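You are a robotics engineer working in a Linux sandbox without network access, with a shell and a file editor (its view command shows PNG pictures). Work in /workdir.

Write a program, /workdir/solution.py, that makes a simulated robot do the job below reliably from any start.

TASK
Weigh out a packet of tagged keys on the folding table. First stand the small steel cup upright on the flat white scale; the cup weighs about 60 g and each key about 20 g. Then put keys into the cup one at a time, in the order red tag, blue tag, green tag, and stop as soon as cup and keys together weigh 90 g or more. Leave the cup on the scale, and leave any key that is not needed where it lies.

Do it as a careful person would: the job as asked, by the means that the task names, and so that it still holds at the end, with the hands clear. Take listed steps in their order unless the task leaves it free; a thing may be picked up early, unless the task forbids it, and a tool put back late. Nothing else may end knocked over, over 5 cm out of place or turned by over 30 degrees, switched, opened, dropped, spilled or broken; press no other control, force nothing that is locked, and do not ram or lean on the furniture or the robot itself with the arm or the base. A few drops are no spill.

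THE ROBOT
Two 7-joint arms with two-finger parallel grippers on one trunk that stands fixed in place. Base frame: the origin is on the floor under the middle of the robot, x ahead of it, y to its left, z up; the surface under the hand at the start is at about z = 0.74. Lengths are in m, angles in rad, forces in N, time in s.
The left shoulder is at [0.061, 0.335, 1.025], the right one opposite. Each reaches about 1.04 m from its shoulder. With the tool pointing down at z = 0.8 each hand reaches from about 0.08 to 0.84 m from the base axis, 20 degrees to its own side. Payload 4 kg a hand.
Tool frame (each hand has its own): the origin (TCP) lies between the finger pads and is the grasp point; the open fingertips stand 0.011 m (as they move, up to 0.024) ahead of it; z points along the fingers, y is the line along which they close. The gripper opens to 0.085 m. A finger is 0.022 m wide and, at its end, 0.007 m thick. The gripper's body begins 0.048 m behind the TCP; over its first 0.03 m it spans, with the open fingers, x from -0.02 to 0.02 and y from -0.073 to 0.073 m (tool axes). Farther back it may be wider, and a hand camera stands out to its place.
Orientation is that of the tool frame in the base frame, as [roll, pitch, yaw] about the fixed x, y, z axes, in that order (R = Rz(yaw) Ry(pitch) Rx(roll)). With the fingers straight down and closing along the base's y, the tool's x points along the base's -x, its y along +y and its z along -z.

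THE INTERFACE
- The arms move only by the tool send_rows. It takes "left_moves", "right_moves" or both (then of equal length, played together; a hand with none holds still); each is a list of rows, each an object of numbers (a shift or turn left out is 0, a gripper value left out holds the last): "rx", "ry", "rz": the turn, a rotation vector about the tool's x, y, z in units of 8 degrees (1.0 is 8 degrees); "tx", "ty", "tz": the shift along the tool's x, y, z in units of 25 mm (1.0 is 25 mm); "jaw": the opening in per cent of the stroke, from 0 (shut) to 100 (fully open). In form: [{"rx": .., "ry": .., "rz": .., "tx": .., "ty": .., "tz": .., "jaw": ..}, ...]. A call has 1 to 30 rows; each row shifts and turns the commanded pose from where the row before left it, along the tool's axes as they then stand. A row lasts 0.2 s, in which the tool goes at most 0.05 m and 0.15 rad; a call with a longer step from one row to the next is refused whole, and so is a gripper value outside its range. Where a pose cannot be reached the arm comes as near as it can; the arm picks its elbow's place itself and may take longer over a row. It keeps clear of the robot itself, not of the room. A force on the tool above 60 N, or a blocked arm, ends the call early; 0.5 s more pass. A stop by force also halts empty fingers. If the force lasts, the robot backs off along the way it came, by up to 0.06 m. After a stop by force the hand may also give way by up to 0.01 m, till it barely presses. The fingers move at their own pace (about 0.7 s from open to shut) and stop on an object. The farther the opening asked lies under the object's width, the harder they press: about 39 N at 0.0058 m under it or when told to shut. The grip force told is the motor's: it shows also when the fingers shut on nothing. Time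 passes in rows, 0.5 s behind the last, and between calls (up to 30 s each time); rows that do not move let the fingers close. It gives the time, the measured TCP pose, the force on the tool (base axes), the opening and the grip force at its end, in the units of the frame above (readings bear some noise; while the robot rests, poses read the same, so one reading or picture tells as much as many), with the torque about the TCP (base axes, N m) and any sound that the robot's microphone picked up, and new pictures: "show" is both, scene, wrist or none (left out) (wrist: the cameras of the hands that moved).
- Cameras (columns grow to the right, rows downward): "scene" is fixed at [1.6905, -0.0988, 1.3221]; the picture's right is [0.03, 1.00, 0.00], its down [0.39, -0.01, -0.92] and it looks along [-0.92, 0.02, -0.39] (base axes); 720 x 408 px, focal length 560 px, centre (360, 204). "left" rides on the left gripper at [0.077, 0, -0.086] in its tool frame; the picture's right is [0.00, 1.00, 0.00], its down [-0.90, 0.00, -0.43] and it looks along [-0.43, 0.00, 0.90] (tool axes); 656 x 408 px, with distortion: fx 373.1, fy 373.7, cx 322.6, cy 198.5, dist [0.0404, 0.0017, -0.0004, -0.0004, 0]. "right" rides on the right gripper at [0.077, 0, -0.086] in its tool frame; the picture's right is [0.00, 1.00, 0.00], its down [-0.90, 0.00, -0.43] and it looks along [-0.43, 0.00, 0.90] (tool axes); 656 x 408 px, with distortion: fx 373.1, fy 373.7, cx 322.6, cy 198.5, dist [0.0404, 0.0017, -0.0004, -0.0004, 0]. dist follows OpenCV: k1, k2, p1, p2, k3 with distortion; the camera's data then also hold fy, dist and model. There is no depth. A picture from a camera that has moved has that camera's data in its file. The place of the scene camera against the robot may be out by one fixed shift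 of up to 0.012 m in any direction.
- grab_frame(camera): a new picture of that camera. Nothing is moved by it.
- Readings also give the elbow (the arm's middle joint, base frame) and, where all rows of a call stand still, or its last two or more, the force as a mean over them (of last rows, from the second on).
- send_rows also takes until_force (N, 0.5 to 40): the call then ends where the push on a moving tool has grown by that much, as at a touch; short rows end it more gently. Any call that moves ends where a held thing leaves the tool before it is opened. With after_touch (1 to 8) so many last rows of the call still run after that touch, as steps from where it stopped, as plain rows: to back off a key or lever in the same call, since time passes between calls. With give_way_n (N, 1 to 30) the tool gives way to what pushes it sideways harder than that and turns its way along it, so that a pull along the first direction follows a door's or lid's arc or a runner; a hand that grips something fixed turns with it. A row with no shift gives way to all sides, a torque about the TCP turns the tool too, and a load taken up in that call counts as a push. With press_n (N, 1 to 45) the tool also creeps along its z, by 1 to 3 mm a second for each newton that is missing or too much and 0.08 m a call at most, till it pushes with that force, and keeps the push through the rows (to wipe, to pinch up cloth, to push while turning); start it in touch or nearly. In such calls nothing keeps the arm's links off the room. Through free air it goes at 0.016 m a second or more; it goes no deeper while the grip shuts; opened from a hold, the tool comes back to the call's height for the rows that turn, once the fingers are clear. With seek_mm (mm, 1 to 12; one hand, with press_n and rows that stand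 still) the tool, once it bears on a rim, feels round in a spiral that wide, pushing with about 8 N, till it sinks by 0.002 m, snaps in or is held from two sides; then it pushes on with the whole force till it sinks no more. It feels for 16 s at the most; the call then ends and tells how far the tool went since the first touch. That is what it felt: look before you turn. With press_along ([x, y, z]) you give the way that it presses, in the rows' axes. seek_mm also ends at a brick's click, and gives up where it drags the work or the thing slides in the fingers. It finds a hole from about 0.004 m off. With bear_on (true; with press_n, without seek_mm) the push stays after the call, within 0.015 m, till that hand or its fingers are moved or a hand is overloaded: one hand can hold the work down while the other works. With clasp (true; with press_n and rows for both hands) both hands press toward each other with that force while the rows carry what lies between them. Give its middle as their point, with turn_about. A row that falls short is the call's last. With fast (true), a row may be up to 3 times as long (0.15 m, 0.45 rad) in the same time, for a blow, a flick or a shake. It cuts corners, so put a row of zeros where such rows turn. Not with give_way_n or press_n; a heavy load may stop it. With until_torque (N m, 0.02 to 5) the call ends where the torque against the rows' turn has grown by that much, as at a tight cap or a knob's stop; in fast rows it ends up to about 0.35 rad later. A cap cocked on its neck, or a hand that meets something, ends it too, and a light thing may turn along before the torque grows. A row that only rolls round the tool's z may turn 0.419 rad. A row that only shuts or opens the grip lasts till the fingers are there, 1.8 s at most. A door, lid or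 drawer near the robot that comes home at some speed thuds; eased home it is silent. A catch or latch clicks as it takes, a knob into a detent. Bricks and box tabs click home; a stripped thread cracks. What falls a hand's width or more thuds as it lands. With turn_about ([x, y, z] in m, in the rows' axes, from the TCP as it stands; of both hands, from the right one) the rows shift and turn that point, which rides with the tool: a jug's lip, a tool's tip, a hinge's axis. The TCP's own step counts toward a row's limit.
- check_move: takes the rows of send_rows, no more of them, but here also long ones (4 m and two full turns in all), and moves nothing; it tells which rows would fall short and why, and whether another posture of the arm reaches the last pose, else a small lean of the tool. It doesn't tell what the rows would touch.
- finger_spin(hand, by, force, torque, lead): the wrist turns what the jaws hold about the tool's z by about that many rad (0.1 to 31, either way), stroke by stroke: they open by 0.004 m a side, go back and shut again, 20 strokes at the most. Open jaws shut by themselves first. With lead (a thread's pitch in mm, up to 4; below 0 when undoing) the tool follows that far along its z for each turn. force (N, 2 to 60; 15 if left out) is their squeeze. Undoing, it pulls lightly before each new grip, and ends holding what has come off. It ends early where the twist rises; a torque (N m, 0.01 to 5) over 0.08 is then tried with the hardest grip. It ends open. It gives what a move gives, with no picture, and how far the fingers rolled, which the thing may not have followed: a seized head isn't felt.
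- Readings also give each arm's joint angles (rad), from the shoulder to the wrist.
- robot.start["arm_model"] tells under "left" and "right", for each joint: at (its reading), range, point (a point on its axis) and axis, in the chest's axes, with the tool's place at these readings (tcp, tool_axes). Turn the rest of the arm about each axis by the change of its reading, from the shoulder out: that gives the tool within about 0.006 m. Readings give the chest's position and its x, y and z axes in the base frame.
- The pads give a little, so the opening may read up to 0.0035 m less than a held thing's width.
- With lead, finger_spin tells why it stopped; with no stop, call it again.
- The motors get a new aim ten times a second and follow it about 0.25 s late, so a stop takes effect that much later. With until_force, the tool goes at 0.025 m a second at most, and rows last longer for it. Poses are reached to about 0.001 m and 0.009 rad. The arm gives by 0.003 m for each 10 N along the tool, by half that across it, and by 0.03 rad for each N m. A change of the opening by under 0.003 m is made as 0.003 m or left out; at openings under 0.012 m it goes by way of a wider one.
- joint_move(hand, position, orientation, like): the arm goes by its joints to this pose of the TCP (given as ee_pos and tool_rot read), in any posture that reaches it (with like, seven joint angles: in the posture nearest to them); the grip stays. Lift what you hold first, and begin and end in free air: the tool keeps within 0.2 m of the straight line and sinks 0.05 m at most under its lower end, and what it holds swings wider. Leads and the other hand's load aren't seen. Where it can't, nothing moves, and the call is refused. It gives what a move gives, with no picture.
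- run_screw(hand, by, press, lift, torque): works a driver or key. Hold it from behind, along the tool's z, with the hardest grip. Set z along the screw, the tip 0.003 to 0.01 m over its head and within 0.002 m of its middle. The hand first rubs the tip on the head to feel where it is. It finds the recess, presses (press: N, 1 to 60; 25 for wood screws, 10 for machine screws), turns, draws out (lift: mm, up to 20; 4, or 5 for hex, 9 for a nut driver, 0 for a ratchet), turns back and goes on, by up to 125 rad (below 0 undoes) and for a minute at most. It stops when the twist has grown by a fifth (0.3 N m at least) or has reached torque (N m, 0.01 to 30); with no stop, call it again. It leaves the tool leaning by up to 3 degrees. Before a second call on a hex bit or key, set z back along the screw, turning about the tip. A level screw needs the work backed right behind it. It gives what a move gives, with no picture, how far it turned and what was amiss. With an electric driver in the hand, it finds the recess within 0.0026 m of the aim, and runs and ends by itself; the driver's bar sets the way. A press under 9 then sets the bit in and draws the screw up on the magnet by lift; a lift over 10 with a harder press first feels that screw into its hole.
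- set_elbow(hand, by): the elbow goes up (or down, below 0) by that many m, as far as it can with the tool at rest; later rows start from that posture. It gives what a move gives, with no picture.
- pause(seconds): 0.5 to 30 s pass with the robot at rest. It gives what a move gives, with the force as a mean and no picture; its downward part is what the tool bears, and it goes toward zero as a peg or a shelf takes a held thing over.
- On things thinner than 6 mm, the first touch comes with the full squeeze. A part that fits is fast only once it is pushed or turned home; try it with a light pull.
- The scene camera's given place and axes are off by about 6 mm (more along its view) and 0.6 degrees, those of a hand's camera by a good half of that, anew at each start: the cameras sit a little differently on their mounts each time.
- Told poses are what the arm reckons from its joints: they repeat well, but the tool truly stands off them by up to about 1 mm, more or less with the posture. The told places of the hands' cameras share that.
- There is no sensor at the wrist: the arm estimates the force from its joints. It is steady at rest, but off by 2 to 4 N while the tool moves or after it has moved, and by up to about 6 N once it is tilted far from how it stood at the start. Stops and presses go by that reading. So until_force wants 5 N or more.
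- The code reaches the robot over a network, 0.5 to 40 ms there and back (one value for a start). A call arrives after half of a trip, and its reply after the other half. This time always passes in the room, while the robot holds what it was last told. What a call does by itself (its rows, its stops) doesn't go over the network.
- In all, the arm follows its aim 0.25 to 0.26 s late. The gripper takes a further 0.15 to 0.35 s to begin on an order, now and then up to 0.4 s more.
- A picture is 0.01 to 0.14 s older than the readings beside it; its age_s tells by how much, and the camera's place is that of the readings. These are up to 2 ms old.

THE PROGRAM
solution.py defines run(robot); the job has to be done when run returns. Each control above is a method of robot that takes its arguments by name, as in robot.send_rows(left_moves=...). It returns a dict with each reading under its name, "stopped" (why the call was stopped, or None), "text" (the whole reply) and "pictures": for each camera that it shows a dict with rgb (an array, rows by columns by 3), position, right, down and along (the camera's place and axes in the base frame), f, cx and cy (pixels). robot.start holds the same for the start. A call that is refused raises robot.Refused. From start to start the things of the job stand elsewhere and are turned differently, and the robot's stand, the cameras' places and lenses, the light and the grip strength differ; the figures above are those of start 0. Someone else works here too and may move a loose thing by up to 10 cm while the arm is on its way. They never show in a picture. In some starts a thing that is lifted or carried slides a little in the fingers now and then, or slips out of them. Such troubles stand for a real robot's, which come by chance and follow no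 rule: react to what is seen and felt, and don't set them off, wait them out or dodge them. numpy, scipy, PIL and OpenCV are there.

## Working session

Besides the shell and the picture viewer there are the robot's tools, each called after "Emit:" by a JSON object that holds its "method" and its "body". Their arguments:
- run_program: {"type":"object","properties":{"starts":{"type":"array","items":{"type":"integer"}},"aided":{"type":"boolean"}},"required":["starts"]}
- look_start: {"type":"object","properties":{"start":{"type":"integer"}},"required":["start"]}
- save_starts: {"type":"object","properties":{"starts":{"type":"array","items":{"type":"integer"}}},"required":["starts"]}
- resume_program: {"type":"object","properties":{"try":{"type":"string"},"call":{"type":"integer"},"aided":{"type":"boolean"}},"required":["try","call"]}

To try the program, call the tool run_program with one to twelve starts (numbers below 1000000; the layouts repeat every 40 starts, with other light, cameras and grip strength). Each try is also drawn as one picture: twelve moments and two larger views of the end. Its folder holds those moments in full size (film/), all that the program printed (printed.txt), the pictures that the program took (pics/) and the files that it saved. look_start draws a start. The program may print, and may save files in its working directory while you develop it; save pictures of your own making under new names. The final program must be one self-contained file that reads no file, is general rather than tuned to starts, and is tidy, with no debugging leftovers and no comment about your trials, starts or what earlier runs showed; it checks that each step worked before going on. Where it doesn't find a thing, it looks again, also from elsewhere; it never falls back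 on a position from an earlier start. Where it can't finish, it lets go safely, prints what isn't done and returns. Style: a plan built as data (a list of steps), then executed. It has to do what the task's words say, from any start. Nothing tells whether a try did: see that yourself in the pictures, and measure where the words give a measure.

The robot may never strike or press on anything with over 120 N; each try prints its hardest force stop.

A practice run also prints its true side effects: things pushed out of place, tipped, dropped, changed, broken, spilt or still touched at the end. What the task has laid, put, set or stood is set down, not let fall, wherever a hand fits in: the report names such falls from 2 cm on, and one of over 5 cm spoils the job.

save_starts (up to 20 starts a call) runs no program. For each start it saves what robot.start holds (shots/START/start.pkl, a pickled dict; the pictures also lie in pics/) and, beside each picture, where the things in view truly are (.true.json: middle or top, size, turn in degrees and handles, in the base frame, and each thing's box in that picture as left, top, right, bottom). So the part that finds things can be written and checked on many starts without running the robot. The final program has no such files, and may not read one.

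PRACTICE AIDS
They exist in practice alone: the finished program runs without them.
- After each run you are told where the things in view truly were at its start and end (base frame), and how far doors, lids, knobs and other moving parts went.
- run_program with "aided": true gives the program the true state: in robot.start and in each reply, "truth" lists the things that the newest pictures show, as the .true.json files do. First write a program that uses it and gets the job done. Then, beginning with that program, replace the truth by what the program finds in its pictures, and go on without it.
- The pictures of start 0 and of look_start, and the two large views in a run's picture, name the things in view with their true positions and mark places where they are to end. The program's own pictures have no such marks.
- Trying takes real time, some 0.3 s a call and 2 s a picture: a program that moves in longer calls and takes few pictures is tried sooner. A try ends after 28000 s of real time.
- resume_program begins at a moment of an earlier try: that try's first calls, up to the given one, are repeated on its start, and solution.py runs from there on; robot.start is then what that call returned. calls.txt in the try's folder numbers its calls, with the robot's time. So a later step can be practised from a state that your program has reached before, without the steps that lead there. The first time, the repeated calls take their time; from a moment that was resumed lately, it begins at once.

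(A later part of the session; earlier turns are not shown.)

```bash
cd /workdir && cat src/a_head.py src/b_see.py
```

```text
"""Weigh out tagged keys: stand the steel cup on the scale, then add keys until it shows 90 g.

Everything is found with the hand cameras.  Lengths are in m, angles in rad, poses in the base frame.
"""
import itertools
import math
from collections import Counter, namedtuple
from contextlib import suppress
from functools import cache, partial

import cv2
import numpy as np
from scipy.spatial import cKDTree
from scipy.spatial.transform import Rotation

TARGET_GRAMS, CUP_GRAMS, KEY_GRAMS = 90, 60, 20
KEY_ORDER = ("red", "blue", "green")
TAG_HUES = {"red": (-25, 14), "blue": (188, 235), "green": (100, 165)}

# Shapes of the things.  The cup's frame lies in the middle of its rim, with z out of the mouth;
# a key's frame lies under the middle of its tag, with x toward the tip.
TABLE = 0.74
CUP_HEIGHT, CUP_FLOOR, RIM_RADIUS, FOOT_RADIUS = 0.078, 0.004, 0.037, 0.027
SCALE_SIZE, SCALE_CORNER, PAN_SHIFT = (0.22, 0.17, 0.018), 0.02, 0.018
DISPLAY_AT, DISPLAY_SIZE = (-0.085, 0.0), (0.024, 0.06)
TARE_AT, TARE_RADIUS = (-0.085, -0.055), 0.009
TAG_SIZE, BOW_AT, BOW_RADIUS, TIP_AT, BLADE_WIDTH = (0.045, 0.028, 0.008), 0.0325, 0.012, 0.0795, 0.008

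# Shape of the arms.
UPPER_ARM, FOREARM, WRIST_TO_TCP, FULL_GAP = 0.421, 0.314, 0.3095, 0.085

UP = np.array([0.0, 0.0, 1.0])
deg = math.radians


class Trouble(Exception):
    """A step did not work out and has to be tried again."""


# ---------------------------------------------------------------- geometry

def unit(v):
    return np.asarray(v, float) / np.linalg.norm(v)


def wrap(angle):
    return (angle + math.pi) % (2 * math.pi) - math.pi


def heading(angle):
    return np.array([math.cos(angle), math.sin(angle), 0.0])


def bearing(v):
    return math.atan2(v[1], v[0])


def apart(a, b):
    """Level distance between two points."""
    return math.hypot(a[0] - b[0], a[1] - b[1])


def turn(vector):
    return cv2.Rodrigues(np.asarray(vector, float))[0]


def turn_vector(R):
    return Rotation.from_matrix(R).as_rotvec()


def attitude(azimuth, tilt):
    """Tool axes with the camera toward `azimuth` and the fingers tilted that way from straight down."""
    z = math.sin(tilt) * heading(azimuth) - math.cos(tilt) * UP
    x = math.cos(tilt) * heading(azimuth) + math.sin(tilt) * UP
    return np.column_stack([x, np.cross(z, x), z])


class Pose(namedtuple("Pose", "p R")):
    """A frame: its origin p and its axes R."""

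    @staticmethod
    def level(x, y, z, yaw=0.0):
        return Pose(np.array([x, y, z]), turn(UP * yaw))

    def at(self, points):
        return self.p + np.asarray(points, float) @ self.R.T

    def local(self, points):
        return (np.asarray(points, float) - self.p) @ self.R

    def times(self, other):
        return Pose(self.at(other.p), self.R @ other.R)

    def inverse(self):
        return Pose(-self.p @ self.R, self.R.T)

    def shifted(self, by):
        return Pose(self.p + by, self.R)

    def raised(self, by):
        return self.shifted(UP * by)

    def turned(self, angle):
        return Pose(self.p, turn(UP * angle) @ self.R)

    def backed(self, by):
        return self.shifted(-by * self.R[:, 2])

    def miss(self, other):
        """The distance to another frame, with 0.1 m counted for each radian between them."""
        angle = math.acos(np.clip((np.sum(self.R * other.R) - 1) / 2, -1, 1))
        return np.linalg.norm(self.p - other.p) + 0.1 * angle

    @property
    def yaw(self):
        return bearing(self.R[:, 0])


def fingertip(gap):
    """How far the fingertips stand ahead of the TCP at this opening."""
    return float(np.interp(gap, [0.028, 0.045, 0.06, FULL_GAP], [0.024, 0.022, 0.019, 0.011]))


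def best(options):
    """The option with the highest first entry, or None if there is none."""
    return max(options, key=lambda option: option[0], default=None)


def climb(score, spans, steps):
    """The parameters within +-spans that maximise score(rows of parameters), found on shrinking grids."""
    top, spans = np.zeros(len(spans)), np.array(spans, float)
    for count in (steps, 7, 5, 5):
        ticks = [np.linspace(-span, span, count if span else 1) for span in spans]
        rows = top + np.stack(np.meshgrid(*ticks), -1).reshape(-1, len(spans))
        top, spans = rows[score(rows).argmax()], spans * 2.5 / (count - 1)
    return top


# ---------------------------------------------------------------- pictures

class View:
    """One picture with its camera.  Pixels that lie outside it or behind one of the hulls read as NaN."""

    def __init__(self, picture, mount_error=(0.0, 0.0, 0.0), hulls=()):
        self.K = np.array([[picture["f"], 0, picture["cx"]],
                           [0, picture.get("fy", picture["f"]), picture["cy"]], [0, 0, 1.0]])
        axes = np.column_stack([picture["right"], picture["down"], picture["along"]])
        self.R = Rotation.from_matrix(axes).as_matrix()
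        self.p = np.array(picture["position"], float) + self.R @ mount_error
        raw, lens = np.ascontiguousarray(picture["rgb"], np.uint8), np.array(picture.get("dist", [0.0] * 5), float)
        self.rgb = cv2.undistort(raw, self.K, lens)
        self.free = cv2.undistort(np.full(raw.shape[:2], 255, np.uint8), self.K, lens)
        for corners in hulls:
            cv2.fillConvexPoly(self.free, cv2.convexHull(self.pixel(corners).astype(np.int32)), 0)
        self.free = cv2.erode(self.free, np.ones((5, 5), np.uint8)) == 255
        smooth = cv2.GaussianBlur(self.rgb.astype(np.float32), (0, 0), 0.8)
        self.hsv = cv2.cvtColor(smooth / 255, cv2.COLOR_RGB2HSV)
        self.tone = np.log(smooth + 20)
        self.tone[~self.free] = self.hsv[~self.free] = np.nan

    def pixel(self, points):
        seen = (np.asarray(points) - self.p) @ (self.K @ self.R.T).T
        return seen[..., :2] / np.maximum(seen[..., 2:], 1e-3)

    def ray(self, pixels):
        pixels = np.asarray(pixels, float)
        return np.concatenate([pixels, np.ones_like(pixels[..., :1])], -1) @ (self.R @ np.linalg.inv(self.K)).T

    def on_level(self, pixels, z):
        ray = self.ray(pixels)
        return self.p + ray * (z - self.p[2]) / np.minimum(ray[..., 2:], -1e-3)

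    def sample(self, points, image, blend=cv2.INTER_LINEAR):
        pixels = self.pixel(points).astype(np.float32)
        count = pixels.size // 2
        table = np.resize(pixels, (count // 1024 + 1, 1024, 2))
        values = cv2.remap(image, table, None, blend, borderValue=[np.nan] * 4)
        return values.reshape((-1,) + image.shape[2:])[:count].reshape(pixels.shape[:-1] + image.shape[2:])

    def edge(self, points, normals):
        """Strength (0 to 1) of the picture's edges across these normals."""
        step = normals * 1.3 / self.K[0, 0] * np.linalg.norm(points - self.p, axis=-1, keepdims=True)
        jump = np.linalg.norm(self.sample(points + step, self.tone) - self.sample(points - step, self.tone), axis=-1)
        return jump / (jump + 0.25)


def raster(frame, length, width, cell):
    """Points of a level picture round a frame, with the frame's x at the top."""
    xs, ys = (np.linspace(size / 2, -size / 2, round(size / cell) + 1) for size in (length, width))
    return frame.at(np.stack(np.meshgrid(xs, ys, [0.0], indexing="ij"), -1)[:, :, 0])


# An outline is an array of rows [x, y, z, nx, ny, nz]: points on a thing's edges with their normals.

def arc(centre, radius, count, first=0.0, last=2 * math.pi, z=0.0):
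    normals = np.array([heading(first + (last - first) * (i + 0.5) / count) for i in range(count)])
    return np.hstack([np.append(centre, z) + radius * normals, normals])


def stroke(start, end, normal, count):
    return np.hstack([np.linspace(start, end, count), np.tile(normal, (count, 1))])


def sides(centre, size, corner, spacing, z=0.0):
    parts = []
    for axis, sign in itertools.product((0, 1), (1, -1)):
        normal, run = sign * np.eye(3)[axis], np.eye(3)[1 - axis] * (size[1 - axis] / 2 - corner)
        middle = np.append(centre, z) + normal * size[axis] / 2
        parts.append(stroke(middle - run, middle + run, normal, round(2 * run.sum() / spacing) + 1))
    return np.vstack(parts)


RIM_OUTLINE = arc((0, 0), RIM_RADIUS, 72)
SCALE_OUTLINE = np.vstack([sides((0, 0), SCALE_SIZE, SCALE_CORNER, 0.006),
                           sides(DISPLAY_AT, DISPLAY_SIZE, 0.002, 0.004), arc(TARE_AT, TARE_RADIUS, 20)])
TAG_OUTLINE = sides((0, 0), TAG_SIZE, 0.004, 0.003, z=TAG_SIZE[2] - 0.002)
BLADE_OUTLINE = np.vstack(
    [arc((BOW_AT, 0), BOW_RADIUS, 8, side * deg(30), side * deg(125), z=0.002) for side in (1, -1)]
    + [stroke((0.047, side * BLADE_WIDTH / 2, 0.002), (0.077, side * BLADE_WIDTH / 2, 0.002), (0, side, 0), 12)
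       for side in (1, -1)])
KEY_OUTLINE = np.vstack([TAG_OUTLINE, BLADE_OUTLINE])
HELD_KEY_OUTLINES = [  # the right way up, and upside down
    np.vstack([BLADE_OUTLINE + (0, 0, up, 0, 0, 0)] + [
        stroke((x, -half, z), (x, half, z), (1, 0, 0), 12)
        for x, half, z in ((-0.0222, 0.009, 0.0012), (0.0222, 0.009, 0.0072), (TIP_AT, 0.0025, 0.0025 + up))])
    for up in (0.0, 0.005)]
PAD_OUTLINE = np.vstack([part * [1, side, 1, 1, side, 1] for side in (1, -1) for part in (
    stroke((-0.011, 0.0427, -0.024), (-0.011, 0.0427, 0.004), (0, 1, 0), 10),
    stroke((0.011, 0.0441, -0.025), (0.011, 0.0441, 0.006), (0, 1, 0), 10),
    stroke((0.011, 0.0495, -0.025), (0.011, 0.0495, 0.006), (0, 1, 0), 10),
    stroke((0.0102, 0.0435, 0.0095), (0.0102, 0.049, 0.0095), (0.7, 0, 0.7), 8),
    stroke((0.011, 0.044, -0.0265), (0.011, 0.049, -0.0265), (0.7, 0, 0.7), 8),
    stroke((0.009, 0.0425, -0.0265), (-0.009, 0.0425, -0.0265), (0, 1, 0), 6))])


def outline_score(views, outline, frame, nudges=np.zeros((1, 6))):
    """Mean edge strength of an outline in the frame, for each nudge [shift, turn]; hidden points count as faint."""
    axes = (frame.R @ Rotation.from_rotvec(nudges[:, 3:]).as_matrix()).transpose(0, 2, 1)
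    points, normals = outline[:, :3] @ axes + frame.at(nudges[:, None, :3]), outline[:, 3:] @ axes
    return np.mean([np.nan_to_num(view.edge(points, normals), nan=0.2).mean(1) for view in views], 0)


def fit_outline(views, outline, frame, shift, spin=(0, 0, 0), steps=7, stiffness=0.0):
    """The frame, moved by at most `shift` and `spin` (degrees), in which the outline fits best."""
    spans = np.array([*shift, *np.radians(spin)])

    def score(nudges):
        return outline_score(views, outline, frame, nudges) - stiffness * np.abs(nudges / (spans + 1e-9)).sum(1)

    nudge = climb(score, spans, steps)
    return frame.times(Pose(nudge[:3], turn(nudge[3:])))


def sweep_outline(views, outline, centre, span, yaws, cell):
    """(match, frame) for the level frame round `centre` in which the views' edges run most nearly along the outline."""
    points = raster(Pose.level(*centre), span, span, cell)
    field = np.zeros(points.shape[:2], np.complex64)
    witnesses = np.zeros(points.shape[:2], np.float32)
    for view in views:
        picture = view.sample(points, view.tone)
        slope = cv2.Sobel(picture, -1, 0, 1) + 1j * cv2.Sobel(picture, -1, 1, 0)
        lines = (slope ** 2).sum(2) * (1 / ((np.abs(slope) ** 2).sum(2) + 0.3))
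        field += np.nan_to_num(lines)
        witnesses += ~np.isnan(lines)
    field /= np.maximum(witnesses, 1)
    half = math.ceil(np.linalg.norm(outline[:, :2], axis=1).max() / cell) + 1
    found = []
    for yaw in yaws:
        spots, normals = ((outline[:, i] + 1j * outline[:, i + 1]) * np.exp(1j * yaw) for i in (0, 3))
        kernel = np.zeros((2 * half + 1,) * 2, np.complex64)
        np.add.at(kernel, tuple(np.rint(half - part / cell).astype(int) for part in (spots.real, spots.imag)),
                  normals ** 2 / len(outline))
        match = sum(cv2.filter2D(part(field).copy(), -1, part(kernel).copy(), borderType=cv2.BORDER_CONSTANT)
                    for part in (np.real, np.imag))
        found.append((float(match.max()), Pose.level(*points.reshape(-1, 3)[match.argmax()], yaw)))
    return best(found)


def measure_mount(view, tool):
    """How far a hand camera sits off its told place (in its own axes), judged by the open fingers."""
    points, normals = tool.at(PAD_OUTLINE[:, :3]), PAD_OUTLINE[:, 3:] @ tool.R.T

    def score(errors):
        return np.nan_to_num(view.edge(points - (errors @ view.R.T)[:, None], normals)).mean(1)

    return climb(score, (0.007, 0.007, 0.017), 25)


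def share(views, points, test):
    """The part of the visible points whose hue, saturation and value pass the test."""
    colours = np.vstack([view.sample(points, view.hsv, cv2.INTER_NEAREST).reshape(-1, 3) for view in views])
    return test(*colours.T).sum() / max(np.isfinite(colours[:, 0]).sum(), 1)


def white(hue, saturation, value):
    return (saturation < 0.3) & (value > 0.3)


def steel(hue, saturation, value):
    return saturation < 0.42


def brass(hue, saturation, value):
    return (hue > 36) & (hue < 75)


def tinted(colour, least):
    """The test for a tag's colour with at least this saturation."""
    low, high = TAG_HUES[colour]
    return lambda hue, saturation, value: ((hue - low) % 360 < high - low) & (saturation > least) & (value > 0.15)


def find_scale(views, around, span):
    """The frame in the middle of the scale's top (x points away from the display), or None."""
    match, scale = sweep_outline(views, SCALE_OUTLINE, (*around[:2], TABLE + SCALE_SIZE[2]), span,
                                 np.arange(0, 2 * math.pi, deg(3)), 0.003)
    scale = fit_outline(views, SCALE_OUTLINE, scale, (0.005, 0.005, 0), (0, 0, 3))
    return scale if match > 0.45 and share(views, scale.at(SCALE_OUTLINE[:, :3] * 0.85), white) > 0.5 else None


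def find_cup(views, around, span, support):
    """The frame of the upright cup, or None.  support(point) is the height of the table or the scale there."""
    _, cup = best(sweep_outline(views, RIM_OUTLINE, (*around[:2], TABLE + CUP_HEIGHT + up), span, [0.0], 0.002)
                  for up in (0.004, 0.016))
    floor = support(cup.p)
    slack = 0.006 if floor == TABLE else 0.0  # it may stand on a tray
    match, cup = sweep_outline(views, RIM_OUTLINE, (*cup.p[:2], floor + CUP_HEIGHT + slack), 0.12, [0.0], 0.002)
    cup = fit_outline(views, RIM_OUTLINE, cup, (0.005, 0.005, slack))
    return cup if match > 0.5 and share(views, cup.at(RIM_OUTLINE[:, :3] * 0.85), steel) > 0.2 else None


def shows_rim(view, cup):
    cup = fit_outline([view], RIM_OUTLINE, cup, (0.004, 0.004, 0.003))
    edges = view.edge(cup.at(RIM_OUTLINE[:, :3]), RIM_OUTLINE[:, 3:] @ cup.R.T)
    return np.nansum(edges) > 0.53 * np.isfinite(edges).sum()


def patches(view, test, width):
    """The pixels of each patch that passes the test and is at least `width` pixels wide, largest patch first."""
    mask = test(*np.moveaxis(view.hsv, -1, 0)).astype(np.uint8)
    mask = cv2.morphologyEx(mask, cv2.MORPH_OPEN, cv2.getStructuringElement(cv2.MORPH_ELLIPSE, (width, width)))
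    _, labels, stats, _ = cv2.connectedComponentsWithStats(mask)
    return [np.argwhere(labels == label)[:, ::-1] for label in 1 + np.argsort(-stats[1:, cv2.CC_STAT_AREA])[:12]]


def shows_tag(view, key, colour):
    return share([view], key.at(TAG_OUTLINE[:, :3] * 0.75), tinted(colour, 0.1)) > 0.6


def key_likeness(view, key, test, familiar):
    """How well the picture shows, in this frame, a key whose tag passes the test; 0 if it does not.

    Glare can hide the blade, so the tag alone will do where the key is known to have lain.
    """
    tag, blade = (outline_score([view], part, key)[0] for part in (TAG_OUTLINE, BLADE_OUTLINE))
    metal = share([view], key.at([(x, 0, 0.002) for x in np.linspace(0.028, 0.075, 16)]), brass)
    inside = share([view], key.at(TAG_OUTLINE[:, :3] * (0.6, 0.7, 1) + (0.004, 0, 0)), test)
    outside = share([view], key.at(TAG_OUTLINE[:, :3] + 0.007 * TAG_OUTLINE[:, 3:]), test)
    plausible = tag > 0.3 and inside > 0.85 and outside < 0.35 and (familiar or blade > 0.33 and metal > 0.4)
    return (tag + blade + 0.3 * metal) * plausible


def find_key(views, colour, support, last=None):
    """The frame of the lying key with this tag, or None.  support(point) is the height of what it lies on."""
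    found = [(0.0, None)]
    for view, test in itertools.product(views, (tinted(colour, least) for least in (0.45, 0.3, 0.18, 0.1))):
        for pixels in patches(view, test, 5):
            floor = support(view.on_level(pixels.mean(0), TABLE + SCALE_SIZE[2]))
            spots = view.on_level(pixels, floor + TAG_SIZE[2] - 0.002)[:, :2]
            centre, size, angle = cv2.minAreaRect(spots.astype(np.float32))
            if 0.02 < min(size) < 0.04 and 0.03 < max(size) < 0.058:
                keys = (Pose.level(*centre, floor, deg(angle + 90 * quarter)) for quarter in range(4))
                keys = (fit_outline([view], KEY_OUTLINE, key, (0.005, 0.003, 0), (0, 0, 7)) for key in keys)
                found += [(key_likeness(view, key, test, last is not None and key.miss(last) < 0.025), key)
                          for key in keys]
    return best(found)[1]


def find_held_key(view, expected):
    """The frame of the key between the fingers, which may have slid or tilted there."""
    fits = ((outline, fit_outline([view], outline, expected, (0.012, 0, 0.005), (0, 20, 0), steps=21, stiffness=0.01))
            for outline in HELD_KEY_OUTLINES)
    return best((outline_score([view], outline, key)[0] - 2 * key.miss(expected), key) for outline, key in fits)[1]


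def tag_in_cup(view, cup, colour):
    """The direction in which this tag leans in the cup, or None if it is not seen there."""
    for pixels in patches(view, tinted(colour, 0.33), 17):
        spots = cup.local(view.on_level(pixels, cup.p[2]))
        if np.mean(np.linalg.norm(spots, axis=1) < RIM_RADIUS) > 0.4:
            return cup.yaw + bearing(spots.mean(0))
    return None


DIGIT_ROWS = """
..++#++... ....++.... ..++++.... ..+++++... .....++... .+++++++.. ..+++++... .++++++++. ..+++++... ..++#++...
.+#####+.. ..+###+... .######+.. .######+.. ....###+.. .#######+. .+#####+.. +########+ .#######+. .#######+.
+##++###+. .#####+... +###+###+. +##++###+. ...+###+.. +##++++... +###+###+. .+++++###+ +##+++##+. +###++##+.
+##...##+. .++.##+... +#+..+##+. +++..+##+. ..+####+.. +##+...... ###...+... .....+##+. +##...###. +##+..+##+
###...###. ....##+... .....+##+. .....+##+. ..+####+.. +##++++... ###+...... .....###.. +##+.+##+. +##+..+##+
###...###. ....##+... ....+###+. ...+###+.. .+##++#+.. +#######+. #######+.. ....+##+.. .#######.. +##+..###+
###...###. ....##+... ...+###+.. ..+####+.. +#++++#+.. +###++###+ ########+. ...+##+... .+#####+.. .########+
###...###. ....##+... ..+###+... ....+###+. +#+.+##+.. ......###+ ###..+##+. ...+##+... +##+++##+. .+#######+
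###...###. ....##+... .+##+..... .....+###. #########+ ......+##+ ###...###. ...###.... ###...###+ .....++##+
+##...##+. ....##+... +##+...... +#+..+###+ +########+ +++...###+ ###..+##+. ..+##+.... ###...###+ .++..+##+.
+##++###.. .+++###++. +####++++. +###+###+. ....++#+.. +#######+. +###+###+. ..+##+.... ###+++###. .###+###+.
.+#####+.. .########. +#######+. .+#####+.. .....+#+.. .+#####+.. .+#####+.. ..+##..... +#######+. .+#####+..
..++++.... .......... .......... ...+++.... .......... ...+++.... ..++++.... ...+...... ..+++++... ...+++....
"""
DIGITS = [np.array([[".+#".index(mark) / 2 for mark in row] for row in glyph], np.float32)
          for glyph in zip(*(line.split() for line in DIGIT_ROWS.strip().splitlines()))]


def read_display(view, scale):
    """The grams on the display, which reads like '60 g' in letters of even pitch, or None."""
    points = raster(scale.times(Pose.level(*DISPLAY_AT, 0)), 0.022, 0.057, 0.00025)
    grey = np.exp(view.sample(points, view.tone)).mean(2)
    dark, light = np.percentile(grey, [3, 80])
    if not light > 1.3 * dark:
        return None
    ink = np.clip((light - grey) / (light - dark), 0, 1).astype(np.float32)
    columns = np.flatnonzero((ink > 0.5).sum(0) > 2)
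    width = columns[-1] - columns[0]
    count = 1 + int(width > 138) + int(width > 180)
    pitch = 46.5 if count < 3 else 44.2
    ink, number = np.pad(ink, 20), 0
    for place in range(count):
        left = max(0, round(20 + columns[-1] - (1.5 + count - place) * pitch - 7))
        cell = ink[14:98, left:left + round(pitch) + 14]
        shapes = (cv2.resize(digit, (round(pitch * 1.03), round(pitch * 1.4))) for digit in DIGITS)
        scores = [cv2.matchTemplate(cell, shape, cv2.TM_CCOEFF_NORMED).max() for shape in shapes]
        if max(scores) < 0.7:
            return None
        number = 10 * number + int(np.argmax(scores))
    return number


def stereo_points(left, middle, right):
    """Rows [x, y, z, area] for the bits of surface on which three pictures, taken side by side, agree."""
    depths, reach = [], 112
    matcher = cv2.StereoSGBM_create(8, reach, 7, P1=400, P2=1600, disp12MaxDiff=1, uniquenessRatio=12,
                                    speckleWindowSize=100, speckleRange=1, mode=cv2.STEREO_SGBM_MODE_HH4)

    def detail(rgb):
        grey = np.log(cv2.cvtColor(rgb, cv2.COLOR_RGB2GRAY) + 20.0)
        return np.clip(128 + 150 * (cv2.GaussianBlur(grey, (0, 0), 0.8) - cv2.GaussianBlur(grey, (0, 0), 8)), 0, 255)

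    for other in (left, right):
        base = (other.p - middle.p) @ middle.R[:, 0]
        flip = slice(None, None, 1 if base > 0 else -1)
        align = middle.K @ middle.R.T @ other.R @ np.linalg.inv(other.K)
        pair = (middle.rgb, cv2.warpPerspective(other.rgb, align, other.rgb.shape[1::-1]))
        pair = [np.pad(detail(rgb)[:, flip], ((0, 0), (reach + 8, 0))).astype(np.uint8) for rgb in pair]
        shift = matcher.compute(*pair)[:, reach + 8:][:, flip] / 16
        depths.append(np.where(shift > 8, middle.K[0, 0] * abs(base) / np.maximum(shift, 1), np.nan))
    texture = cv2.blur(np.abs(cv2.Sobel(detail(middle.rgb), -1, 1, 0)), (5, 5))
    sure = middle.free & (texture > 4) & (np.abs(depths[0] - depths[1]) < 0.018)
    sure = cv2.morphologyEx(sure.astype(np.uint8), cv2.MORPH_OPEN, np.ones((3, 3), np.uint8)) > 0
    depth = np.mean(depths, 0)[sure][:, None]
    return np.hstack([middle.p + middle.ray(np.argwhere(sure)[:, ::-1]) * depth, (depth / middle.K[0, 0]) ** 2])


def finger_corners(tool, gap):
    """Corners of two hulls that cover the fingers in the hand's own picture."""
    half, tip = gap / 2, fingertip(gap) + 0.001
    corners = np.array([(0.012, half - 0.001, tip), (-0.012, half - 0.001, tip), (0.012, half + 0.011, tip),
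                        (-0.012, half - 0.001, -0.05), (0.02, half + 0.05, -0.035), (0.02, half, -0.05)])
    return [tool.at(corners * [1, side, 1]) for side in (1, -1)]
```

```bash
cd /workdir && cat src/c_move.py
```

```text
# ---------------------------------------------------------------- free space

# A body is an array of balls, rows [x, y, z, radius].

def mirrored(balls):
    return np.vstack([balls, np.multiply(balls, [1, -1, 1, 1])])


def placed(frame, balls):
    return np.hstack([frame.at(balls[:, :3]), balls[:, 3:]])


@cache
def finger_balls(gap):
    half, tip = gap / 2, fingertip(gap)
    return mirrored([(x, half + 0.0037, tip - back, 0.0037)
                     for x in (-0.0073, 0, 0.0073) for back in (0.004, 0.011, 0.018, 0.026, 0.034)])


@cache
def hand_balls(gap):
    """The gripper without its fingers, the camera and the wrist."""
    half, tip = gap / 2, fingertip(gap)
    knuckles = [(x, half + out, tip - back, radius) for x in (-0.007, 0.007)
                for out, back, radius in ((0.009, 0.028, 0.005), (0.012, 0.042, 0.008), (0.016, 0.06, 0.013))]
    palm = [(0, 0.022, -0.068, 0.022), (0, 0.048, -0.072, 0.024), (0.055, 0.028, -0.165, 0.028)]
    trunk = [(0, 0, z, 0.046) for z in np.arange(-0.105, -0.33, -0.04)]
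    return np.vstack([mirrored(knuckles + palm), trunk, [(0.083, 0, -0.098, 0.03)]])


KEY_BALLS = np.vstack([mirrored([(x, 0.01, 0.004, 0.004) for x in (-0.0185, -0.006, 0.006, 0.0185)]),
                       mirrored([(BOW_AT, 0.009, 0.002, 0.003)]),
                       [(x, 0, 0.002, 0.003) for x in np.linspace(0.028, TIP_AT - 0.003, 8)]])
CUP_BALLS = np.array([(*(heading(deg(a)) * (radius - 0.005) + UP * z), 0.005) for a in range(0, 360, 30)
                      for radius, z in ((RIM_RADIUS, -0.005), (FOOT_RADIUS, 0.005 - CUP_HEIGHT))])
NO_BALLS = np.zeros((0, 4))


def box_distance(points, centre, size, corner=0.0):
    over = np.abs(points - centre) - np.divide(size, 2)
    flat = np.linalg.norm(np.maximum(over[:, :2] + corner, 0), axis=1) - corner
    return np.hypot(np.maximum(flat, 0), np.maximum(over[:, 2], 0))


def key_distance(points):
    return np.min([box_distance(points, (0, 0, 0.004), TAG_SIZE),
                   box_distance(points, (BOW_AT, 0, 0.002), (2 * BOW_RADIUS, 2 * BOW_RADIUS, 0.004), BOW_RADIUS),
                   box_distance(points, (TIP_AT - 0.02, 0, 0.002), (0.04, BLADE_WIDTH, 0.004))], 0)


def cup_wall_distance(points):
    spots = np.column_stack([np.linalg.norm(points[:, :2], axis=1) - RIM_RADIUS, points[:, 2]]) + 0.0015
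    wall = np.array([FOOT_RADIUS - RIM_RADIUS, -CUP_HEIGHT])
    along = np.clip(spots @ wall / (wall @ wall), 0, 1)
    return np.linalg.norm(spots - along[:, None] * wall, axis=1) - 0.0015


class Room:
    """What is known to be on the table."""

    def __init__(self):
        self.scale = self.cup = None
        self.keys = {}  # colour: frame of the lying key
        self.packed = {}  # colour: the way that the key leans in the cup
        self.ground = []  # places where keys have been seen to lie
        self.surface, self.clutter = np.zeros((0, 4)), cKDTree([-UP])

    @property
    def pan(self):
        return self.scale.at((PAN_SHIFT, 0, 0))

    def cup_on_pan(self):
        return self.cup is not None and apart(self.cup.p, self.pan) < 0.035

    def over_scale(self, point, border=0.0):
        return bool((np.abs(self.scale.local(point)[:2]) < np.divide(SCALE_SIZE[:2], 2) + border).all())

    def support(self, point):
        return self.scale.p[2] if self.over_scale(point) else TABLE

    def under(self, colour):
        """The names of a lying key and of what is under it."""
        return (colour, "table") + ("scale",) * self.over_scale(self.keys[colour].p)

    def on_table(self, point):
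        """Whether the point lies near the scale or between places where keys have lain."""
        known = np.vstack([self.scale.at(1.6 * SCALE_OUTLINE[:, :3]), *self.ground])[:, :2].astype(np.float32)
        return cv2.pointPolygonTest(cv2.convexHull(known), tuple(point[:2]), False) > 0

    def key_in_cup(self, azimuth, lean, height=0.0, back=0.02):
        """The frame of a key that leans toward `azimuth`, its tip `height` over the cup's floor, `back` off its axis."""
        x, y = -math.cos(lean) * UP - math.sin(lean) * heading(azimuth), heading(azimuth - math.pi / 2)
        R = np.column_stack([x, y, np.cross(x, y)])
        tip = self.cup.p + UP * (CUP_FLOOR - CUP_HEIGHT + height) - heading(azimuth) * back
        return Pose(tip - R @ (TIP_AT, 0, 0.002), R)

    def map_clutter(self):
        """Take the surface, but for the scale's and the cup's, as the tops of solid things to be left alone."""
        surface = self.surface[self.surface[:, 2] > TABLE + 0.03]
        surface = surface[box_distance(self.scale.local(surface[:, :3]), (0, 0, 0.015), SCALE_SIZE) > 0.015]
        if self.cup is not None:
            surface = surface[np.linalg.norm(surface[:, :2] - self.cup.p[:2], axis=1) > RIM_RADIUS + 0.018]
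        self.surface = surface
        cells, members = np.unique(np.rint(surface[:, :3] / 0.008), axis=0, return_inverse=True)
        tops = cells[np.bincount(members.ravel(), surface[:, 3]) > 5e-6] * 0.008
        tops = tops[cKDTree(tops).query_ball_point(tops, 0.015, return_length=True) > 3]
        columns = np.vstack([tops - UP * drop for drop in np.arange(0, 0.3, 0.016)] + [-UP])
        self.clutter = cKDTree(np.unique(columns.round(3), axis=0))

    def clearance(self, bodies, ignore=()):
        """For each body, its least distance from anything that is not named in `ignore`."""
        bodies = np.asarray(bodies)
        points = bodies[..., :3].reshape(-1, 3)
        gaps = [self.clutter.query(points, distance_upper_bound=0.12)[0]]
        if "table" not in ignore:
            gaps.append(points[:, 2] - TABLE)
        if self.scale is not None:
            spots = self.scale.local(points)
            gaps.append(box_distance(spots, (*TARE_AT, 0), (2 * TARE_RADIUS, 2 * TARE_RADIUS, 0.004), TARE_RADIUS))
            if "scale" not in ignore:
                gaps.append(box_distance(spots, (0, 0, -SCALE_SIZE[2] / 2), SCALE_SIZE, SCALE_CORNER))
        keys = dict(self.keys)
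        if self.cup is not None and "cup" not in ignore:
            gaps.append(cup_wall_distance(self.cup.local(points)))
            keys |= {colour: self.key_in_cup(azimuth, deg(30 - 6 * rank))
                     for rank, (colour, azimuth) in enumerate(self.packed.items())}
        gaps += [key_distance(key.local(points)) for colour, key in keys.items() if colour not in ignore]
        return (np.min(gaps, 0).reshape(bodies.shape[:-1]) - bodies[..., 3]).min(-1)


# ---------------------------------------------------------------- the hands

# What a hand holds: its name, the tool's pose in its frame, and the frame from which it was taken.
Load = namedtuple("Load", "name hold origin")


class Hand:
    """One arm with its gripper and camera."""

    def __init__(self, robot, side, room, readings):
        self.robot, self.side, self.room, self.readings = robot, side, room, readings
        model = robot.start["arm_model"][side]
        self.shoulder = np.add(robot.start["chest position"], model["point"][1])
        self.spin_sign = -np.sign(np.dot(model["axis"][6], model["tool_axes"][2]))
        self.base_sign = np.sign(model["axis"][0][2])
        self.rest = Pose(self.shoulder + (0.3, 0, 0.09), attitude(0, 0))
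        plain = View(robot.start["pictures"][side])
        self.mount_error = measure_mount(plain, self.pose)
        self.camera = self.pose.inverse().times(Pose(plain.p, plain.R))
        self.load, self.tried = None, []

    def reading(self, name):
        return self.readings[f"{self.side}_{name}"]

    @property
    def pose(self):
        return Pose(np.array(self.reading("ee_pos")), Rotation.from_euler("xyz", self.reading("tool_rot")).as_matrix())

    @property
    def gap(self):
        return self.reading("finger_gap")

    def look(self):
        """A picture taken once the arm has come to rest."""
        self.readings.update(self.robot.pause(seconds=0.6))
        picture = self.robot.grab_frame(camera=self.side)["pictures"][self.side]
        return View(picture, self.mount_error, finger_corners(self.pose, self.gap))

    def facing(self, target, distance, azimuth, tilt):
        """The tool pose from which the camera looks straight at the target."""
        R = attitude(azimuth, tilt)
        return Pose(target - R @ (self.camera.p + distance * self.camera.R[:, 2]), R)

    def outward(self, point):
        return bearing(point - self.shoulder)

    def reluctance(self, grasp):
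        """A cost for each time that this grasp has been tried before."""
        return 2 * sum(grasp.miss(earlier) < 0.02 for earlier in self.tried)

    def swing_and_roll(self, pose):
        """The fingers' lean from straight down, as a turn vector, and the camera's roll from facing outward."""
        x, y, z = pose.R[:, 2]
        swing = np.array([y, -x, 0]) / max(math.hypot(x, y), 1e-9) * math.acos(np.clip(-z, -1, 1))
        return swing, wrap(bearing(turn(-swing) @ pose.R[:, 0]) - self.outward(pose.p))

    def forearm(self, pose):
        """Elbow and wrist for this tool pose, or None unless the elbow can be up and the wrist between the shoulders."""
        wrist = pose.backed(WRIST_TO_TCP).p
        span = np.linalg.norm(wrist - self.shoulder)
        if not 0.3 < span < UPPER_ARM + FOREARM - 0.012 or abs(wrist[1]) > abs(self.shoulder[1]) + 0.02:
            return None
        line = (wrist - self.shoulder) / span
        along = (UPPER_ARM ** 2 - FOREARM ** 2 + span ** 2) / (2 * span)
        elbow = self.shoulder + along * line + math.sqrt(UPPER_ARM ** 2 - along ** 2) * unit(UP - line[2] * line)
        return (elbow, wrist) if unit(wrist - elbow) @ pose.R[:, 2] > math.cos(1.95) else None

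    def clearance(self, poses, body, ignore=()):
        """For each pose, the room round the forearm and this body on the tool; -1 where it is out of reach."""
        spaces, bodies = np.full(len(poses), -1.0), {}
        for i, pose in enumerate(poses):
            if joints := self.forearm(pose):
                bodies[i] = np.vstack([placed(pose, body), np.hstack([np.linspace(*joints, 6), np.full((6, 1), 0.05)])])
        if bodies:
            spaces[list(bodies)] = self.room.clearance(list(bodies.values()), ignore)
        return spaces

    def body(self, gap=None):
        """The hand with its fingers and its load."""
        gap, load = round(self.gap if self.load or not gap else gap, 3), NO_BALLS
        if self.load:
            load = placed(self.load.hold.inverse(), CUP_BALLS if self.load.name == "cup" else KEY_BALLS)
        return np.vstack([hand_balls(gap), finger_balls(gap), load])

    def sweep(self, corners):
        """Poses, 0.02 m and 0.1 rad apart, from the present pose through the corners, never winding up the wrist."""
        last, joints = self.pose, self.reading("joint angles")
        swing, roll = self.swing_and_roll(last)
        wound = self.spin_sign * (joints[6] + joints[4] * math.cos(joints[5]))
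        roll, poses = wound + wrap(roll - wound), []
        for corner in corners:
            new_swing, new_roll = self.swing_and_roll(corner)
            if abs(wrap(new_roll - roll)) < deg(30) and abs(roll + wrap(new_roll - roll)) < deg(200):
                new_roll = roll + wrap(new_roll - roll)
            angle = np.linalg.norm(new_swing - swing) + abs(new_roll - roll)
            count = max(1, math.ceil(max(np.linalg.norm(corner.p - last.p) / 0.02, angle / 0.1)))
            for part in np.arange(1, count + 1) / count:
                p = last.p + part * (corner.p - last.p)
                R = turn(swing + part * (new_swing - swing)) @ attitude(
                    self.outward(p) + roll + part * (new_roll - roll), 0)
                reach = p - WRIST_TO_TCP * R[:, 2] - self.shoulder
                excess = np.linalg.norm(reach) - (UPPER_ARM + FOREARM - 0.015)
                poses.append(Pose(p - unit(reach * [1, 1, 0]) * 1.15 * max(excess, 0) * (part < 1), R))
            last, swing, roll = corner, new_swing, new_roll
        return poses

    def send(self, rows, **options):
        """Play rows; returns why they were stopped, if they were."""
        for first in range(0, len(rows), 30):
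            self.readings.update(self.robot.send_rows(**{f"{self.side}_moves": rows[first:first + 30]}, **options))
            if self.readings["stopped"]:
                break
        return self.readings["stopped"]

    def follow(self, poses, pace=0.02, **options):
        """Go through the poses in rows of about `pace` m."""
        rows, last = [], self.pose
        for pose in poses:
            step = last.inverse().times(pose)
            spin = turn_vector(step.R)
            count = max(1, math.ceil(max(np.linalg.norm(step.p) / (pace * 1.05), np.linalg.norm(spin) / 0.12)))
            for i in range(count):
                values = (*(turn(-spin * i / count) @ step.p / count / 0.025), *(spin / count / deg(8)))
                rows.append(dict(zip(("tx", "ty", "tz", "rx", "ry", "rz"), map(float, values))))
            last = pose
        return self.send(rows, **options)

    def run_to(self, poses, pace=0.02):
        """Follow the poses and make sure of the last one."""
        for _ in range(3):
            if stopped := self.follow(poses, pace):
                raise Trouble(f"the {self.side} hand was {stopped}")
            if not 0.003 < self.pose.miss(poses[-1]) < 0.03:
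                break
            poses = poses[-1:]
        if self.pose.miss(poses[-1]) > 0.008:
            raise Trouble(f"the {self.side} hand fell short of its place")

    def travel(self, goal, margin=0.025):
        """Go to the goal by the lowest way that keeps the margin, or what its ends leave of it."""
        start, ways = self.pose, []
        for level in [None, *(max(start.p[2], goal.p[2]) + np.arange(0, 0.3, 0.015))]:
            corners = [end.raised(level - end.p[2]) for end in (start, goal) if level and level > end.p[2] + 0.002]
            poses = [start] + self.sweep(corners + [goal])
            spaces = self.clearance(poses, self.body())
            gone = np.cumsum([0] + [np.linalg.norm(a.p - b.p) for a, b in zip(poses, poses[1:])])
            wanted = np.minimum(margin, np.minimum(spaces[0] + 0.2 * gone, spaces[-1] + 0.2 * (gone[-1] - gone)))
            ways.append(((spaces - wanted).min(), poses[1:]))
            if ways[-1][0] > -0.002:
                break
        spare, poses = best(ways)
        if spare < -0.6 * margin:
            raise Trouble(f"the {self.side} hand has no clear way")
        self.run_to(poses, 0.02 if self.load else 0.04)

    def feel(self, goal, force=6):
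        """Creep toward the goal; True if something was touched on the way."""
        stopped = self.follow([goal], 0.003, until_force=force)
        if stopped and "as was asked" not in stopped:
            raise Trouble(f"the {self.side} hand was {stopped}")
        return bool(stopped)

    def set_gap(self, gap):
        if abs(gap - self.gap) > 0.003:
            self.send([{"jaw": min(100.0, 100 * gap / FULL_GAP)}])

    def grip(self, load, least, most):
        """Shut the fingers on a thing whose width lies between the bounds."""
        wide = self.gap
        self.send([{"jaw": 0}])
        if not least < self.gap < most:
            self.set_gap(wide)
            raise Trouble("the fingers did not shut on it")
        self.load = load

    def let_go(self):
        self.set_gap(FULL_GAP if self.load.name == "cup" else self.gap + 0.01)
        self.load = None

    def take_posture(self, goal):
        """Go by the joints to a pose in free air, ending with the elbow up and the wrist unwound."""
        like = [self.base_sign * self.outward(goal.p), 0.5, 0.0, 1.4, 0.0, 1.0, 0.0]
        self.readings.update(self.robot.joint_move(
            hand=self.side, position=goal.p.tolist(), like=[float(angle) for angle in like],
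            orientation=Rotation.from_matrix(goal.R).as_euler("xyz").tolist()))
```

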